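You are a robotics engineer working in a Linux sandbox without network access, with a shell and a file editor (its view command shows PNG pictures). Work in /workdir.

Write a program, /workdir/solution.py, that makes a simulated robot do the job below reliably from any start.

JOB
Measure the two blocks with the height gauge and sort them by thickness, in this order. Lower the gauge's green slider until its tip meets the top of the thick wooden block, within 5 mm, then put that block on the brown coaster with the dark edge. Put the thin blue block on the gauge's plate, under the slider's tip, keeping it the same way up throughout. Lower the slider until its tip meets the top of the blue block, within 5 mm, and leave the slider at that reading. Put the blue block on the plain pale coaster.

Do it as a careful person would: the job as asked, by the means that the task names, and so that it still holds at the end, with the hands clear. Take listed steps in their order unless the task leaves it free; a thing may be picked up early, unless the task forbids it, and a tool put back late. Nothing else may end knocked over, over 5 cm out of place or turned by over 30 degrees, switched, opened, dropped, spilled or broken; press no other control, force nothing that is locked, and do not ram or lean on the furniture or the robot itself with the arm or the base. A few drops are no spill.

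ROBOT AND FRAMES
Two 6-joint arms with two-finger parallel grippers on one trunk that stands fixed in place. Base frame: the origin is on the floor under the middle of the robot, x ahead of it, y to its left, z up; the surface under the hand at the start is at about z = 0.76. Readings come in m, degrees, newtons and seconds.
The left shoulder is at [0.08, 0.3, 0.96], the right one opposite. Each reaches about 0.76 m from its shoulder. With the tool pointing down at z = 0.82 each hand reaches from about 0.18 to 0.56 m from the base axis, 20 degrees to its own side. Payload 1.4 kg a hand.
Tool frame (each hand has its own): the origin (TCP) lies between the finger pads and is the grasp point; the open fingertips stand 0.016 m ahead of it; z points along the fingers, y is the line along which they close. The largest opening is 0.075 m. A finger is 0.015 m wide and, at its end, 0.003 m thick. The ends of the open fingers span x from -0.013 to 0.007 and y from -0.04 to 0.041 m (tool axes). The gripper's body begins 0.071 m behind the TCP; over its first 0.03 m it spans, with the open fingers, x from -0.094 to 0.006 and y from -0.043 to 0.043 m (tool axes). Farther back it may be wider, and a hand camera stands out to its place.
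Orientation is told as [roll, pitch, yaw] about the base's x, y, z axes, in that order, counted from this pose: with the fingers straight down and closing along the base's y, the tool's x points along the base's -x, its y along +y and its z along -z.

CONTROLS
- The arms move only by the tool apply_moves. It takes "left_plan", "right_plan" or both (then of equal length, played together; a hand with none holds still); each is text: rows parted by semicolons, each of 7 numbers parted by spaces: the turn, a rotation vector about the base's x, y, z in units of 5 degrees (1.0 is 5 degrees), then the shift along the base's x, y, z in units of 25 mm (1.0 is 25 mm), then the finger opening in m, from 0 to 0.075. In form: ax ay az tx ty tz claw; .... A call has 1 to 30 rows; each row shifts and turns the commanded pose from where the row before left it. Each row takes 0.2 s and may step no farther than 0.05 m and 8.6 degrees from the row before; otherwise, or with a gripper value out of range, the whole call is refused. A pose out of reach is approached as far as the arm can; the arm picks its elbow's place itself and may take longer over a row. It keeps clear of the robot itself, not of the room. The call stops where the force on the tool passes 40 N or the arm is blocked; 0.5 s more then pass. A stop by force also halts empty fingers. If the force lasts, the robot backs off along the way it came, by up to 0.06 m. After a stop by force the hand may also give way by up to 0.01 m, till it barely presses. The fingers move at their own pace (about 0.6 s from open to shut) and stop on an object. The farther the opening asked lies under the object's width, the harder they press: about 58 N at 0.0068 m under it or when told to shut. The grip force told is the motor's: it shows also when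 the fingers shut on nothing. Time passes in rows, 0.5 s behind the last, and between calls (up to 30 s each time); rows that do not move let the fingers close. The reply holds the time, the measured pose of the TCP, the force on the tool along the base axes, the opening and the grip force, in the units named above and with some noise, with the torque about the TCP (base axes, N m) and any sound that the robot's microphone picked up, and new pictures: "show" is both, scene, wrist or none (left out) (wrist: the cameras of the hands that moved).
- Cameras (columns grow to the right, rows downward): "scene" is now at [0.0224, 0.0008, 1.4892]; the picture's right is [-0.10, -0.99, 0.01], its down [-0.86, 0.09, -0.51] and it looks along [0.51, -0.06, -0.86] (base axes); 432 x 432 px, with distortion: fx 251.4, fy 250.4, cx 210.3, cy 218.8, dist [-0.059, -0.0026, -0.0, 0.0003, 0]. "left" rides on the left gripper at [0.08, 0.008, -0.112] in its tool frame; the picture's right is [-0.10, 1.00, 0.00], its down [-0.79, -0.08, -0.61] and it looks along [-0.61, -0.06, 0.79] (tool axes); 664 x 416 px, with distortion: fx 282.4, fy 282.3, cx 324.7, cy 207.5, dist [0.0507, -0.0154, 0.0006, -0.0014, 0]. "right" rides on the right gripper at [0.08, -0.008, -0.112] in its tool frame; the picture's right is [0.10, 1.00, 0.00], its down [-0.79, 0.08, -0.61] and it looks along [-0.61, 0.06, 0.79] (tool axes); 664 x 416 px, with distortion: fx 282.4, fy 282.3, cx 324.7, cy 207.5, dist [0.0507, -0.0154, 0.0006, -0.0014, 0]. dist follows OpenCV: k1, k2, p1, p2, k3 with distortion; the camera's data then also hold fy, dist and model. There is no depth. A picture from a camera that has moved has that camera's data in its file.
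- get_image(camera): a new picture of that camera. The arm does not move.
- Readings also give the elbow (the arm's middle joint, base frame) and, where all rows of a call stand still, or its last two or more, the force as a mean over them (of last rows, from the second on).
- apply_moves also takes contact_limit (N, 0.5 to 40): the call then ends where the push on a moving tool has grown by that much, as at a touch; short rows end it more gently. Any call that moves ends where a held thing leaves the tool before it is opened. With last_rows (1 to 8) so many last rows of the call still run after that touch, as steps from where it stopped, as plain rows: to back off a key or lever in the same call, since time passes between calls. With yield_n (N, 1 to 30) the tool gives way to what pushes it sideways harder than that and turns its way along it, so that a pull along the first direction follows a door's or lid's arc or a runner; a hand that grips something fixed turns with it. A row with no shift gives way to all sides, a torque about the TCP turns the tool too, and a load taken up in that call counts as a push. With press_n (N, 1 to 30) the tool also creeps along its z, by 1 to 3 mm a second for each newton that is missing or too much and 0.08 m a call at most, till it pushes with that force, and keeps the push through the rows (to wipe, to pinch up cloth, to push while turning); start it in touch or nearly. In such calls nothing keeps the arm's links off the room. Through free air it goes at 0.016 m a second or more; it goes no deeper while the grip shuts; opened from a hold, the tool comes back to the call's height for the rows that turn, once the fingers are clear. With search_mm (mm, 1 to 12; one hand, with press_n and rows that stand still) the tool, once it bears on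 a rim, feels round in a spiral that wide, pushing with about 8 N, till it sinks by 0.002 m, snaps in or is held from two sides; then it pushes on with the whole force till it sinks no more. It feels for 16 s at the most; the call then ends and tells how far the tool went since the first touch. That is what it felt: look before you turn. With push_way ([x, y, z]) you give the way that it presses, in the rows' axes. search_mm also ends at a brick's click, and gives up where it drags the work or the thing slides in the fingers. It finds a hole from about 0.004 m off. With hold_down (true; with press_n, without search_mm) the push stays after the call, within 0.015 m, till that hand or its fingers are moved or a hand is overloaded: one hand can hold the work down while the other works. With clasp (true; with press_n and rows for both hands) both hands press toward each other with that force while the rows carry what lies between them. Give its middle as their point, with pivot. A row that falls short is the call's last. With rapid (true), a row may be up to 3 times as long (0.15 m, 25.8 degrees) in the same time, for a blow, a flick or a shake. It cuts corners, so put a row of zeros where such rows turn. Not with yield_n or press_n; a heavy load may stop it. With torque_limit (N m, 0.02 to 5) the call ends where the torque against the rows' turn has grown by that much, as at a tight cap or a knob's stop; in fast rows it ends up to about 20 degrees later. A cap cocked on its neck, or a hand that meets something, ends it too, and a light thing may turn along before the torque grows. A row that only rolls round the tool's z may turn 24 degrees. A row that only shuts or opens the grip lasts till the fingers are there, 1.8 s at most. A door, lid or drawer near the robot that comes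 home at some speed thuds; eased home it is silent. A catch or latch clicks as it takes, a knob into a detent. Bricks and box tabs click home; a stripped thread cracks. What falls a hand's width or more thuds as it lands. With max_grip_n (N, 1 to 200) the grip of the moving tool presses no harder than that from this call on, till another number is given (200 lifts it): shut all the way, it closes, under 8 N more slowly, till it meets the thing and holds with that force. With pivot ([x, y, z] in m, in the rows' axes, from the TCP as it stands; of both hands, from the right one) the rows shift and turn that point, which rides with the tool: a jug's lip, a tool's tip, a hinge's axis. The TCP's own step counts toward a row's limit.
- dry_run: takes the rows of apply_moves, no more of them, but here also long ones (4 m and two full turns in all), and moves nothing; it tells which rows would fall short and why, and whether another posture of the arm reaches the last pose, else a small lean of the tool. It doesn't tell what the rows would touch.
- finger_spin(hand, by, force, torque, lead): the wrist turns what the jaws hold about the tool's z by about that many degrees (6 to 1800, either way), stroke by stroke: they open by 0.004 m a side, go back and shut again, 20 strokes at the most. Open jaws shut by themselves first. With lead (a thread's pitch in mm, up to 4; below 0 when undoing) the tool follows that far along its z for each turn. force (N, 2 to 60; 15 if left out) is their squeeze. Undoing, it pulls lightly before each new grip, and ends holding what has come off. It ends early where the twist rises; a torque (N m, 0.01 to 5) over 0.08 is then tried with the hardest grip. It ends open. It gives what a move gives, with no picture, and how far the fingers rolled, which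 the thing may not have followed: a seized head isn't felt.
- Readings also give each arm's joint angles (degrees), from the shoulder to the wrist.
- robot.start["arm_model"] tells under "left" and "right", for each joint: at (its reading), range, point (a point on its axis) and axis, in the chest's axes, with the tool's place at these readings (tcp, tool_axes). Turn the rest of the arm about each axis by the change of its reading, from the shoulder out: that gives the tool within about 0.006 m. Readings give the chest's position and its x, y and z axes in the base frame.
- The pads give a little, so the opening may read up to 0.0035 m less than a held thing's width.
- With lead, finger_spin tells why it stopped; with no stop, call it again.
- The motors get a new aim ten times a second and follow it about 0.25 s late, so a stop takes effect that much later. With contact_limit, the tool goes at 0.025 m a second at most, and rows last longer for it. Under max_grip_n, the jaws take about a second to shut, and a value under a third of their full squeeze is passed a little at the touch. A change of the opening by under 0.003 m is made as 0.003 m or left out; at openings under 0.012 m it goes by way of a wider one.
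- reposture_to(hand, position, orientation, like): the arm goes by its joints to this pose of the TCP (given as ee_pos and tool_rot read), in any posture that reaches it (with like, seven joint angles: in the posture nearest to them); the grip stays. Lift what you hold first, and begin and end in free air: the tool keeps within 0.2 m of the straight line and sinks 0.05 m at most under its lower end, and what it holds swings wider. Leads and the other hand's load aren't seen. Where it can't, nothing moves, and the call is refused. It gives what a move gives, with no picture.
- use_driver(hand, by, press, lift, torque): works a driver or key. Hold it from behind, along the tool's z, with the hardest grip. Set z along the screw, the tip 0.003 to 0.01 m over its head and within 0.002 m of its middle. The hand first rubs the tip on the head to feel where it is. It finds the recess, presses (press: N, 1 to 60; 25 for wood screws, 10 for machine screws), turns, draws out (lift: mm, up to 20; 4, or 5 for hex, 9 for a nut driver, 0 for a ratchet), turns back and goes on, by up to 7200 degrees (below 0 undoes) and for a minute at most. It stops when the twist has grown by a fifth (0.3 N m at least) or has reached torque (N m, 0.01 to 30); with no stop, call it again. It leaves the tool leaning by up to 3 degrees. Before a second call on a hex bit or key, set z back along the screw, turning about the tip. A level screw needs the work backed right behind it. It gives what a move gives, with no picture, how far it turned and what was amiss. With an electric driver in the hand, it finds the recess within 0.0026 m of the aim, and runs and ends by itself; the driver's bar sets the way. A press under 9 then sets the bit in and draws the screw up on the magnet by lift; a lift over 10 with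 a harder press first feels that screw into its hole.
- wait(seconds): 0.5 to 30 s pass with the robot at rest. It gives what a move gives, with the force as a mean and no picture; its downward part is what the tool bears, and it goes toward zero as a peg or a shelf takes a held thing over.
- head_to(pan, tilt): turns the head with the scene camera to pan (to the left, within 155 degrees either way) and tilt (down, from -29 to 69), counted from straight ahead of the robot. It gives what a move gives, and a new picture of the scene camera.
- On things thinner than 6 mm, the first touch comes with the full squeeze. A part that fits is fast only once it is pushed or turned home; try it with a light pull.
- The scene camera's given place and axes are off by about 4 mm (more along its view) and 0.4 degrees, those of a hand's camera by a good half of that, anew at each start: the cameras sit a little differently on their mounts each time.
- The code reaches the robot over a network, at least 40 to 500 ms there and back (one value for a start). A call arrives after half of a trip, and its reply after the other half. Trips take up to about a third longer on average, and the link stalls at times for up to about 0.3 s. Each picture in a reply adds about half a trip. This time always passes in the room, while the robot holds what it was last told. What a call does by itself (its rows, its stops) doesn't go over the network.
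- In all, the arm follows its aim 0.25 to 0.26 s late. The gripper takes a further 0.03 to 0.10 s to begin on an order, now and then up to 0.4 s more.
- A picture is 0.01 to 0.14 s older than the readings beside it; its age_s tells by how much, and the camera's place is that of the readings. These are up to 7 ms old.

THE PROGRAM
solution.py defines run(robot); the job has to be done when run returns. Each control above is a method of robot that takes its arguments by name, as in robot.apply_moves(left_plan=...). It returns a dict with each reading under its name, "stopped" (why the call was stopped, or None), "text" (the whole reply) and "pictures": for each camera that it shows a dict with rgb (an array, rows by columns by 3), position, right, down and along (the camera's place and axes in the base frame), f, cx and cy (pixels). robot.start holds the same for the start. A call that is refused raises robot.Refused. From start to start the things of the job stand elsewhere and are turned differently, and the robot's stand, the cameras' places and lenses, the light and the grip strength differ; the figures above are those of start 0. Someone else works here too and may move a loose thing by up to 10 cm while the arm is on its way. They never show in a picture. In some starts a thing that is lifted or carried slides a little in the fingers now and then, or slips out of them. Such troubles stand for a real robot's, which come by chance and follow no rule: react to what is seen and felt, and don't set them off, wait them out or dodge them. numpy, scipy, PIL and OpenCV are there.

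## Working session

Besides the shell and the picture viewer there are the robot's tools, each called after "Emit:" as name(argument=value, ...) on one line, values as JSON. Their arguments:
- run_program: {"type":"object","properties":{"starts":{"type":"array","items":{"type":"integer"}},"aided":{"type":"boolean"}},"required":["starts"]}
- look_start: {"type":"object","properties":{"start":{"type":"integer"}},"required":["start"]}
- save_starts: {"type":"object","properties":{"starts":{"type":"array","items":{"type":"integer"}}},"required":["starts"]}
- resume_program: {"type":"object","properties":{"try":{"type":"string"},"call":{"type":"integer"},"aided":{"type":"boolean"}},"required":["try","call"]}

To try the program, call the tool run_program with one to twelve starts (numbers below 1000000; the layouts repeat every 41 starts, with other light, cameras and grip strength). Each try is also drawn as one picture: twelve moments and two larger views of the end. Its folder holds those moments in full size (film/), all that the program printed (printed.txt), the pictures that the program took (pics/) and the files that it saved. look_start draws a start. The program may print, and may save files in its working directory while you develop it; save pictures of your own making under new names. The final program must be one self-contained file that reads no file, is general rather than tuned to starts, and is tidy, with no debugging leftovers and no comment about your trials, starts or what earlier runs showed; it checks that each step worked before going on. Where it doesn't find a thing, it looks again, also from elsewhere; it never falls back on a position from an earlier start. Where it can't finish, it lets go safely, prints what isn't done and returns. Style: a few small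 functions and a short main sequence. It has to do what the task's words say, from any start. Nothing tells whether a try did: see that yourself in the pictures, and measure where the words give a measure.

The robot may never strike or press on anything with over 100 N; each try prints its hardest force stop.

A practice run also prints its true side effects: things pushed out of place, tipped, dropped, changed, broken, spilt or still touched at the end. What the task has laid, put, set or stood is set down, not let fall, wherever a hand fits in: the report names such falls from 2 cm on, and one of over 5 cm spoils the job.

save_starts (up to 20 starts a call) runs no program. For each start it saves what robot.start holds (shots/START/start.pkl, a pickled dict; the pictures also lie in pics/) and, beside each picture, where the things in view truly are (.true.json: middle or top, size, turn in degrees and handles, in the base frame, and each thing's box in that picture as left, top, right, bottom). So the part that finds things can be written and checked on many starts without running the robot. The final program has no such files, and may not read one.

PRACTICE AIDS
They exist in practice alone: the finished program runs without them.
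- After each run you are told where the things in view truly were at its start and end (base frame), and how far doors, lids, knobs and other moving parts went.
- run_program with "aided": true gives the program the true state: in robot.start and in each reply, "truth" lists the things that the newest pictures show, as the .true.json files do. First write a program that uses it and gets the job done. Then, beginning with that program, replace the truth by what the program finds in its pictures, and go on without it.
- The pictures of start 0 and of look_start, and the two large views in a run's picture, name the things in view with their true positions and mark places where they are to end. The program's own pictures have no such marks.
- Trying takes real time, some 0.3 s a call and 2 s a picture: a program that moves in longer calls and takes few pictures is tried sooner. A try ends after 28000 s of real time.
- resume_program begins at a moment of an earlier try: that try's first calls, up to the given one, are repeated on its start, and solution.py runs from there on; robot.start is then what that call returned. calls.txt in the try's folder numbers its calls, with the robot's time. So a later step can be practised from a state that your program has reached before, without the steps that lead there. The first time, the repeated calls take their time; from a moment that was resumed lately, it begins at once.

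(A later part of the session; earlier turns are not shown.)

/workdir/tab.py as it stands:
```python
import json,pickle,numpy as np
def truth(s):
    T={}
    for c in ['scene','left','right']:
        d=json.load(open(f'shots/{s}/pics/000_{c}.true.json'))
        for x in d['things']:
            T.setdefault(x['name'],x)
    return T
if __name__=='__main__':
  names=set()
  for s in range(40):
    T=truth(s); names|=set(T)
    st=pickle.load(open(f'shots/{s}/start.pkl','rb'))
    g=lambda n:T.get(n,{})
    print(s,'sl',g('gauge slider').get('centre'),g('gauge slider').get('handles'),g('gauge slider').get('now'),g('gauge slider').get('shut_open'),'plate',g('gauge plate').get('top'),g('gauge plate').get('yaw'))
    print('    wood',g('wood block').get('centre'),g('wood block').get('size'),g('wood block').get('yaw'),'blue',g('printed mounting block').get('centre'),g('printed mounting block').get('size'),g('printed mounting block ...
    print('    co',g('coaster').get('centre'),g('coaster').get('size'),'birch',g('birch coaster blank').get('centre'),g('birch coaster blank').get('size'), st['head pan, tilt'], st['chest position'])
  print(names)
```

```bash
cd /workdir; cat runs/007_start6/printed.txt | cut -c1-220 | head -120; ls runs/007_start6; cat dev/view.py dev/lay.py dev/tp.py
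```

```text
      TRUTH reading 108.5
    [2] travel left to [ 200.  500. 1020.] off [1.8 2.1 1.3] [ 0.6 -0.  -0.1]
    [4] travel right to [ 200. -500. 1020.] off [3.5 0.4 0. ] [-0.1  0.3  0.5]
[5] t=13 survey ga(535 36 760 -45) wo(528 37 795 -133) bl(427 -43 760 -61) br(464 -166 760 -46) pa(354 -280 760 -45) rd 105.0 | ga 0.69/0.76 sl 0.72/0.91 wo 0.74/0.97 bl 0.81/1.00 br 0.60/1.00 pa 0.74/1.00
  plan slide right [ 0.5  0.7 -0.5] [ 95.  -45.   25.5] 0.32949330907159297
    [6] travel right to [456.1 -85.6 981.4] off [-1.1 -4.1  3.1] [ 0.6  0.4 -1.1]
  [7] look right ('gauge', 'slider', 'wood') -> True E [  8.1 -10.8   2.9] [2.1 1.1 2.6] | ga 0.61/0.59 sl 0.65/0.75 wo 0.82/1.00 bl 0.00/0.00 br 0.00/0.00 pa 0.00/0.00
        ga(535 36 760 -45) wo(530 38 795 -135) bl(427 -43 760 -61) br(464 -166 760 -46) pa(354 -280 760 -45) rd 107.9 
    [9] travel right to [514.4 -72.7 960.9] off [1.5 1.4 5. ] [ 0.4 -0.2  0.7]
  [10] look right ('slider',) -> True E [10.7 -3.9  4.7] [1.1 1.9 1.8] | ga 0.58/0.55 sl 0.61/0.57 wo 0.85/0.76 bl 0.00/0.00 br 0.00/0.00 pa 0.00/0.00
        ga(535 36 760 -45) wo(531 39 795 -135) bl(427 -43 760 -61) br(464 -166 760 -46) pa(354 -280 760 -45) rd 108.2 
    [12] go off [ 1.9 -0.2  1.6] [ 0.1 -0.2  0.1]
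    [13] go off [ 0.5 -0.  -0.4] [ 0.1  0.  -0.1]
    [14] go off [-0.8  0.5  0.1] [ 0.2  0.  -0.1]
      TRUTH reading 107.3
  [15] took slider right width 19.3 off [ 1.1 -0.6  1.7] [ 0.1 -0.6 -0.4]
      TRUTH reading 100.8
      TRUTH reading 99.0
    [19] pressed True at [571.5 -64.5 922.7]
  [21] slid ga(535 36 760 -45) wo(531 39 795 -135) bl(427 -43 760 -61) br(464 -166 760 -46) pa(354 -280 760 -45) rd 100.6
    [22] travel right to [456.1 -85.6 981.4] off [-5.3 -1.2 -4.9] [-0.5  0.6  0. ]
  [23] look right ('gauge', 'slider', 'wood') -> True E [ 6.8 -8.7  4.1] [1.8 1.5 2.4] | ga 0.61/0.50 sl 0.65/0.80 wo 0.85/0.91 bl 0.00/0.00 br 0.00/0.00 pa 0.00/0.00
        ga(535 36 760 -45) wo(531 39 795 -135) bl(427 -43 760 -61) br(464 -166 760 -46) pa(354 -280 760 -45) rd 98.3 
    [24] travel right to [ 200. -500. 1020.] off [ 2.  -2.6  6.8] [-0.5 -0.6  0.5]
[25] t=63 survey ga(536 35 760 -45) wo(529 37 795 -134) bl(427 -43 760 -60) br(464 -166 760 -46) pa(354 -280 760 -45) rd 98.3 | ga 0.68/0.76 sl 0.69/0.91 wo 0.74/0.97 bl 0.82/1.00 br 0.60/1.00 pa 0.75/1.00
  plan slide right [ 0.5  0.7 -0.5] [ 95.  -45.   25.5] 0.33304874729113915
    [26] travel right to [456.7 -86.2 981.4] off [-4.7 -0.7  0.3] [-0.3  0.4 -1.3]
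  [27] look right ('gauge', 'slider', 'wood') -> True E [  8.4 -11.6   3.1] [2.1 1.2 2.5] | ga 0.61/0.50 sl 0.64/0.81 wo 0.81/0.93 bl 0.00/0.00 br 0.00/0.00 pa 0.00/0.00
        ga(536 35 760 -45) wo(532 38 795 -135) bl(427 -43 760 -60) br(464 -166 760 -46) pa(354 -280 760 -45) rd 97.6 
    [29] travel right to [515.2 -73.4 950.6] off [4.1 1.4 6.1] [ 0.8 -0.3  0.6]
  [30] look right ('slider',) -> True E [11.4 -4.   5.2] [1.1 1.8 1.9] | ga 0.57/0.54 sl 0.62/0.55 wo 0.85/0.69 bl 0.00/0.00 br 0.00/0.00 pa 0.00/0.00
        ga(536 35 760 -45) wo(531 38 795 -135) bl(427 -43 760 -60) br(464 -166 760 -46) pa(354 -280 760 -45) rd 98.2 
    [32] go off [ 1.1 -0.9  0.8] [-0.2 -0.2 -0.3]
    [33] go off [-0.5 -1.3 -1.3] [-0.3  0.3 -0.2]
    [36] go off [1.1 1.3 2.5] [ 0.1 -0.4  0. ]
      TRUTH reading 97.9
  [37] took slider right width 19.3 off [1.7 0.3 2. ] [ 0.1 -0.4  0. ]
      TRUTH reading 95.0
    [41] pressed True at [571.1 -61.6 918.1]
  [43] slid ga(536 35 760 -45) wo(531 38 795 -135) bl(427 -43 760 -60) br(464 -166 760 -46) pa(354 -280 760 -45) rd 95.6
    [44] travel right to [456.7 -86.2 981.4] off [-4.3 -0.9 -5. ] [-1.2  0.6  0.1]
  [45] look right ('gauge', 'slider', 'wood') -> True E [ 8.  -9.2  3.4] [1.9 1.3 2.3] | ga 0.60/0.51 sl 0.66/0.80 wo 0.85/0.90 bl 0.00/0.00 br 0.00/0.00 pa 0.00/0.00
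        ga(536 35 760 -45) wo(531 38 795 -135) bl(427 -43 760 -60) br(464 -166 760 -46) pa(354 -280 760 -45) rd 94.3 
    [46] travel right to [ 200. -500. 1020.] off [ 1.4 -1.4  8.5] [-0.9 -0.9 -0.3]
[47] t=116 survey ga(535 35 760 -45) wo(528 36 795 -133) bl(427 -43 760 -60) br(464 -166 760 -46) pa(354 -280 760 -45) rd 94.3 | ga 0.68/0.76 sl 0.68/0.91 wo 0.74/0.97 bl 0.82/1.00 br 0.60/1.00 pa 0.75/1.00
  plan carry wood right tilt 45 [32. -0. 73.] None 0.8401980233875158
    [49] travel right to [474.9 -20.8 914. ] off [-3.4 -2.8 -2.5] [-0.6  0.6 -0.9]
  [50] look right ('wood',) -> True E [  8.4 -12.5   2.1] [2.  1.3 2.2] | ga 0.57/0.45 sl 0.56/0.54 wo 0.74/1.00 bl 0.00/0.00 br 0.00/0.00 pa 0.00/0.00
        ga(535 35 760 -45) wo(530 38 795 -134) bl(427 -43 760 -60) br(464 -166 760 -46) pa(354 -280 760 -45) rd 94.5 
    [51] go off [ 0.5 -1.3  2. ] [-0.   0.1  0.6]
    [52] go off [-0.8  0.9  0.7] [ 0.2 -0.1  0.2]
    [55] go off [ 0.8  0.5 -0.4] [-0.  -0.1 -0. ]
  [56] took wood right width 44.6 off [1.9 0.8 0.6] [ 0.  -0.3 -0.2]
      TRUTH reading 97.5
      TRUTH wood (0.523, 0.042, 0.795, -135.0, 0) -> (0.501, 0.07, 0.795, -136.0, 2)
      TRUTH wood (0.501, 0.07, 0.795, -136.0, 2) -> (0.492, 0.077, 0.795, -136.0, 1)
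    [58] go off [2.3 1.  0.8] [ 0.3 -0.7 -0.3]
      TRUTH wood (0.492, 0.077, 0.795, -136.0, 1) -> (0.481, 0.078, 0.795, -135.0, 1)
      TRUTH wood (0.481, 0.078, 0.795, -135.0, 1) -> (0.475, 0.076, 0.795, -134.0, 3)
      TRUTH wood (0.475, 0.076, 0.795, -134.0, 3) -> (0.486, 0.077, 0.802, -135.0, 1)
    [63] go off [ 0.4 -1.4 -1.9] [-0.3  0.1  0. ]
  [63] lifted width 44.6 lead [10.4 10.  32. ] [ 3.6 -4.7  0.1]
      TRUTH wood (0.486, 0.077, 0.802, -135.0, 1) -> (0.451, -0.152, 0.797, -151.0, 2)
    [64] travel right to [ 438.3 -181.5  857.6] off [-5.9  5.8 14.9] [ 0.7 -1.2 -0.1]
      TRUTH wood (0.451, -0.152, 0.797, -151.0, 2) -> (0.458, -0.156, 0.781, -151.0, 3)
    [65] go off [1.2 1.5 0.9] [ 0.1 -0.4 -0.3]
  [66] look right ('brown',) -> False E [ 4.4 -9.1  5.8] [1.7 1.8 2.8] | ga 0.42/0.31 sl 0.45/0.22 wo 0.47/0.61 bl 0.77/1.00 br 0.39/0.49 pa 0.00/0.00
        ga(535 35 760 -45) wo(463 -158 784 -151) bl(426 -43 760 -59) br(464 -167 760 -46) pa(354 -280 760 -45) rd 96.8 grip change [ 3.4  2.2 -1.9] [ 1.2  0.6 -1.2]
      TRUTH wood (0.458, -0.156, 0.781, -151.0, 3) -> (0.461, -0.165, 0.783, -151.0, 3)
    [69] go off [-0.3  0.8 -1.3] [0.  0.1 0.1]
      TRUTH wood (0.461, -0.165, 0.783, -151.0, 3) -> (0.467, -0.163, 0.77, -151.0, 1)
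    [73] pressed True at [ 450.8 -180.8  843.3]
  [75] delivered ga(535 35 760 -45) wo(464 -167 770 -150) bl(426 -43 760 -59) br(464 -167 760 -46) pa(354 -280 760 -45) rd 96.8
    [76] travel right to [ 200. -500. 1020.] off [-3.2 -0.7 -4.7] [ 0.7 -0.   0.4]
[77] t=183 survey ga(535 35 760 -45) wo(186 -551 760 -177) bl(426 -43 760 -55) br(466 -166 760 -46) pa(354 -280 760 -45) rd 96.8 | ga 0.70/0.79 sl 0.70/0.91 wo 0.66/1.00 bl 0.81/1.00 br 0.45/1.00 pa 0.76/1.00
  plan carry wood right tilt 30 [23. -0. 73.] None 0.8766837970478734
    [79] travel right to [ 130.5 -553.9  889.3] off [-1.5  2.3  2.7] [-0.2 -0.  -0.5]
  [80] look right ('wood',) -> False E [ 6.7 -0.5 -0.1] [-1.1  0.8  3.2] | ga 0.27/0.32 sl 0.34/0.39 wo 0.12/1.00 bl 0.00/0.00 br 0.43/0.67 pa 0.61/0.85
        ga(535 35 760 -45) wo(188 -550 760 -177) bl(426 -43 760 -55) br(466 -166 760 -46) pa(354 -280 760 -45) rd 97.8 
   [80] take TROUBLE wood is no longer where it was
trying again: wood is no longer where it was
    [81] travel right to [ 200. -500. 1020.] off [-0.8 -2.5 -1.7] [-0.2 -0.1  0.3]
[82] t=201 survey ga(535 35 760 -45) wo(165 -538 760 112) bl(427 -44 760 -61) br(466 -166 760 -46) pa(354 -280 760 -45) rd 97.8 | ga 0.70/0.79 sl 0.68/0.91 wo 0.67/0.76 bl 0.81/1.00 br 0.45/1.00 pa 0.76/1.00
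  plan carry wood right tilt 15 [ 0.  0. 73.] None 0.5459316253869323
    [84] travel right to [ 158.6 -522.5  895.8] off [2.7 1.  4.6] [-0.3 -0.2  0.3]
  [85] look right ('wood',) -> False E [ 7.5  4.4 -2.4] [-1.5  0.8  3.1] | ga 0.00/0.00 sl 0.00/0.00 wo 0.24/0.93 bl 0.00/0.00 br 0.00/0.00 pa 0.00/0.00
        ga(535 35 760 -45) wo(164 -538 760 112) bl(427 -44 760 -61) br(466 -166 760 -46) pa(354 -280 760 -45) rd 97.8 
   [85] take TROUBLE wood is no longer where it was
trying again: wood is no longer where it was
[86] t=214 survey ga(535 35 760 -45) wo(190 -515 760 129) bl(426 -43 760 -55) br(467 -166 760 -46) pa(354 -280 760 -45) rd 97.8 | ga 0.70/0.80 sl 0.70/0.91 wo 0.62/0.74 bl 0.82/1.00 br 0.46/1.00 pa 0.73/1.00
  plan carry wood right tilt 15 [ 0.  0. 73.] None 0.5379517210068995
    [88] travel right to [ 179.4 -501.6  895.8] off [-2.9 -1.2 -1. ] [ 0.1  0.3 -1. ]
  [89] look right ('wood',) -> False E [ 2.5  3.7 -6.6] [-1.4  0.7  3.4] | ga 0.00/0.00 sl 0.00/0.00 wo 0.23/0.93 bl 0.00/0.00 br 0.00/0.00 pa 0.00/0.00
        ga(535 35 760 -45) wo(191 -514 760 128) bl(426 -43 760 -55) br(467 -166 760 -46) pa(354 -280 760 -45) rd 97.8 
   [89] take TROUBLE wood is no longer where it was
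trying again: wood is no longer where it was
[90] t=225 survey ga(535 35 760 -45) wo(194 -529 760 128) bl(426 -43 760 -55) br(466 -166 760 -46) pa(354 -280 760 -45) rd 97.8 | ga 0.70/0.80 sl 0.70/0.91 wo 0.70/0.76 bl 0.82/1.00 br 0.46/1.00 pa 0.73/1.00
  plan carry wood right tilt 15 [ 0. -0. 73.] None 0.5681340422167451
    [92] travel right to [ 183.6 -516.3  895.8] off [ 1.9 -1.   2.6] [-0.5 -0.3  0.4]
  [93] look right ('wood',) -> False E [ -2.9   2.4 -10.4] [-1.5 -0.   3.6] | ga 0.00/0.00 sl 0.00/0.00 wo 0.28/0.81 bl 0.00/0.00 br 0.00/0.00 pa 0.00/0.00
        ga(535 35 760 -45) wo(195 -529 760 129) bl(426 -43 760 -55) br(466 -166 760 -46) pa(354 -280 760 -45) rd 97.8 
   [93] take TROUBLE wood is no longer where it was
trying again: wood is no longer where it was
[94] t=237 survey ga(535 35 760 -45) wo(199 -536 760 127) bl(426 -43 760 -54) br(466 -166 760 -46) pa(354 -280 760 -45) rd 97.8 | ga 0.70/0.79 sl 0.69/0.91 wo 0.66/0.77 bl 0.81/1.00 br 0.46/1.00 pa 0.73/1.00
  plan carry wood right tilt 15 [23. -0. 73.] None 0.6941407477931856
    [96] travel right to [ 175.1 -503.9  895.8] off [-1.4 -0.8 -0.1] [ 0.  -0.3  0.1]
  [97] look right ('wood',) -> False E [ -1.4   2.4 -10. ] [-1.4  0.1  3.5] | ga 0.00/0.00 sl 0.00/0.00 wo 0.15/1.00 bl 0.00/0.00 br 0.00/0.00 pa 0.00/0.00
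        ga(535 35 760 -45) wo(201 -537 760 129) bl(426 -43 760 -54) br(466 -166 760 -46) pa(354 -280 760 -45) rd 97.8 
   [97] take TROUBLE wood is no longer where it was
trying again: wood is no longer where it was
[98] t=248 survey ga(535 35 760 -45) wo(187 -516 760 126) bl(428 -44 760 -56) br(467 -166 760 -46) pa(354 -280 760 -45) rd 97.8 | ga 0.70/0.80 sl 0.69/0.91 wo 0.61/0.73 bl 0.81/1.00 br 0.46/1.00 pa 0.74/1.00
  plan carry wood right tilt 15 [ 0.  0. 73.] None 0.5384495608844294
    [100] travel right to [ 177.2 -502.6  895.8] off [-0.4  2.4 -2.9] [0.4 0.3 0.4]
  [101] look right ('wood',) -> False E [-1.2 -0.4 -7.5] [-0.9  0.1  3.6] | ga 0.00/0.00 sl 0.00/0.00 wo 0.23/1.00 bl 0.00/0.00 br 0.00/0.00 pa 0.00/0.00
        ga(535 35 760 -45) wo(187 -516 760 126) bl(428 -44 760 -56) br(467 -166 760 -46) pa(354 -280 760 -45) rd 97.8 
   [101] take TROUBLE wood is no longer where it was
trying again: wood is no longer where it was
[102] t=260 survey ga(535 35 760 -45) wo(189 -509 760 128) bl(426 -43 760 -55) br(467 -166 760 -46) pa(354 -280 760 -45) rd 97.8 | ga 0.70/0.80 sl 0.69/0.91 wo 0.66/0.73 bl 0.82/1.00 br 0.46/1.00 pa 0.74/1.00
  plan carry wood right tilt 15 [ 0.  0. 73.] None 0.5450516952455564
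    [104] travel right to [ 178.7 -495.8  895.8] off [-1.1 -2.1 -1.3] [ 0.2  0.5 -0.6]
calls.txt
film
film.png
log.pkl
pics
printed.txt
solution.py
import pickle,sys,numpy as np
from PIL import Image,ImageDraw
def sheet(items,out,cols=2):
    w=max(i.shape[1] for _,i in items); h=max(i.shape[0] for _,i in items)
    W=Image.new('RGB',(w*cols,h*((len(items)+cols-1)//cols))); d=ImageDraw.Draw(W)
    for k,(t,i) in enumerate(items):
        W.paste(Image.fromarray(i),(w*(k%cols),h*(k//cols))); d.text((w*(k%cols)+3,h*(k//cols)+3),t,fill=(255,255,0))
    W.save(out)
def pics(run,cam=None):
    L=pickle.load(open(f'/workdir/runs/{run}/log.pkl','rb'))
    out=[];last={}
    for k,(t,r) in enumerate(L):
        last={**last,**r}
        out+=[(k,t,c,p,last) for c,p in r.get('pictures',{}).items() if cam is None or c in cam]
    return out
import sys; sys.path.insert(0,'/workdir')
import os; os.chdir('/workdir')
from tab import *
def layout(s):
    if s==40:
        L=layout(6); L['blue']=(0.361,-0.084,20); L['brown']=(0.41,-0.211); L['pale']=(0.25,-0.281); return L
    T=truth(s); w=T['wood block']; a=np.radians(w['yaw']+90); U=np.array([np.cos(a),np.sin(a)])
    g=np.array(w['centre'][:2])+.04*U
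    b=T['printed mounting block']
    return dict(gauge=(g[0],g[1],w['yaw']+90),wood=(*w['centre'][:2],w['yaw']+90),blue=(*b['centre'][:2],b['yaw']),brown=tuple(T['coaster']['centre'][:2]),pale=tuple(T['birch coaster blank']['centre'][:2]) if 'birch coaster blank' in T else None)
if __name__=='__main__':
    for s in range(41):
        L=layout(s); g=np.array(L['gauge'][:2]); a=np.radians(L['gauge'][2]); M=np.array([[np.cos(a),np.sin(a)],[-np.sin(a),np.cos(a)]])
        f=lambda p:'(%6.3f %6.3f)'%tuple(M@(np.array(p[:2])-g)) if p else 'none'
        r=lambda p:'%.2f/%.2f'%(np.hypot(p[0]-.06,p[1]+.3),np.hypot(p[0]-.06,p[1]-.3)) if p else ''
        print('%2d g (%.3f %6.3f %4d) %s | blue %s %4d %s | brown %s %s | pale %s %s'%(s,*L['gauge'],r(L['wood']),f(L['blue']),(L['blue'][2]-L['gauge'][2]+45)%90-45,r(L['blue']),f(L['brown']),r(L['brown']),f(L['pale']),r(L['pale'])))
import sys,time,pickle; sys.path.insert(0,'/workdir/dev')
from tv import *
exec(open('/workdir/src/c_plan.py').read())
def desc(W,tool):
    l=inv(W['gauge'])@tool; z=l[:3,2]; return 'tilt%3.0f az%4.0f'%(np.degrees(np.arccos(-z[2])),np.degrees(np.arctan2(-l[0,1],l[1,1])))
def put(W,name,goal):
    out=''
    for k in range(3):
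        side,grip,stop,c=plan_carry(W,name,goal)
        poses=turned(goal) if stop is None else stop[None]
        sw=swing(side,(W[name]@grip@turn('z',180))[None]*0+W[name]@turn('z',np.degrees(np.arctan2(-grip[0,1],grip[1,1]))),poses)[0]
        g0=turn('z',-np.degrees(np.arctan2(-grip[0,1],grip[1,1])))@grip
        cc=handling(side,W,name,poses,g0[None])[:,0]+(sw/150)**2+BLOCKED*(sw>135); end=poses[cc.argmin()]
        l=(inv(W['gauge'])@end)[:2,3]
        out+=' %s %s>%4.0f o%3.0f c%.1f%s'%(side[0],desc(W,W[name]@grip),heading(inv(W['gauge'])@end),g0[0,3]*1000,c,'' if stop is None else ' via(%.2f %.2f)'%tuple(l))
        if ROUTES:
            o=without(W,name); a=way_out(W,name,W[name])[-1]@W[name]@grip; b=way_out(W,name,end)[-1]@end@g0
            plan_route(side,parking(side),W[name]@grip@shift(z=-STAND_OFF),OPENING[name],W)
            p=plan_route(side,a,b,WIDTH[name],o,transform(inv(g0),block_points(name)))
            out+=' rise%2.0f'%((p[:,2,3].max()-max(a[2,3],b[2,3]))*1000)
        W[name]=end
        if ROUTES: plan_route(side,end@g0@shift(z=-STAND_OFF),parking(side),OPENING[name],W)
        if stop is None: return out
    return out+' LOOP'
def slide(W,name):
    tr=W[name][2,3]+HEIGHT[name]-W['slider'][2,3]; side,g,c=plan_slide(W,tr)
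    if ROUTES: plan_route(side,parking(side),W['slider']@g@shift(z=-STAND_OFF),.045,W)
    W['slider']=shift(z=tr)@W['slider']
    if ROUTES: plan_route(side,W['slider']@g@shift(z=-STAND_OFF),parking(side),.045,W)
    return ' %s z%s c%.1f'%(side[0],g[:3,2].round(1),c)
ROUTES='r' in sys.argv
if __name__=='__main__':
  for s in [int(a) for a in sys.argv[1:] if a.isdigit()]:
    W=true_world(s); t=time.time(); o='%2d'%s
    if 'm' in sys.argv:
        r2=np.random.default_rng(s+int(time.time()))
        while True:
            n=r2.choice(['wood','blue','brown','pale']); d=r2.normal(size=2); d*=r2.uniform(.03,.1)/norm(d); p=resting(without(W,n),n,*(W[n][:2,3]+d),heading(W[n])+r2.uniform(-30,30)); l=(inv(W['gauge'])@p)[:3,3]
            r={'wood':.056,'blue':.03,'brown':.05,'pale':.045}
            if l[0]<-.11+r[n]*.5 or l[0]>.18-r[n]: continue
            if any(apart(p,W[k])<r[k]+r[n] for k in r if k!=n): continue
            dp=SHAPES['gauge'][0].distance(l*[1,1,0]+[0,0,.017]); dp=max(abs(l[0]-.035)-.11,abs(l[1])-.08)
            if (dp>-.02 or l[0]>.04) if n=='wood' else dp<r[n]: continue
            W[n]=p; o+=' moved %s to %.3f %.3f'%(n,*l[:2]); break
    try:
        if apart(W['wood'],W['gauge'])>.015: o+=' |back'+put(W,'wood',W['gauge']@shift(-.002,0,PLATE))
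        o+=slide(W,'wood'); o+=' |W'+put(W,'wood',W['brown']@shift(z=.01)@turn('z',heading(W['gauge']))); o+=' |B'+put(W,'blue',W['gauge']@shift(-.002,0,PLATE)); o+=' |'+slide(W,'blue'); o+=' |P'+put(W,'blue',W['pale']@shift(z=.008)@turn('z',heading(W['gauge'])))
    except Trouble as e: o+=' TROUBLE '+str(e)
    print(o,'%.0fs'%(time.time()-t),flush=True)
```

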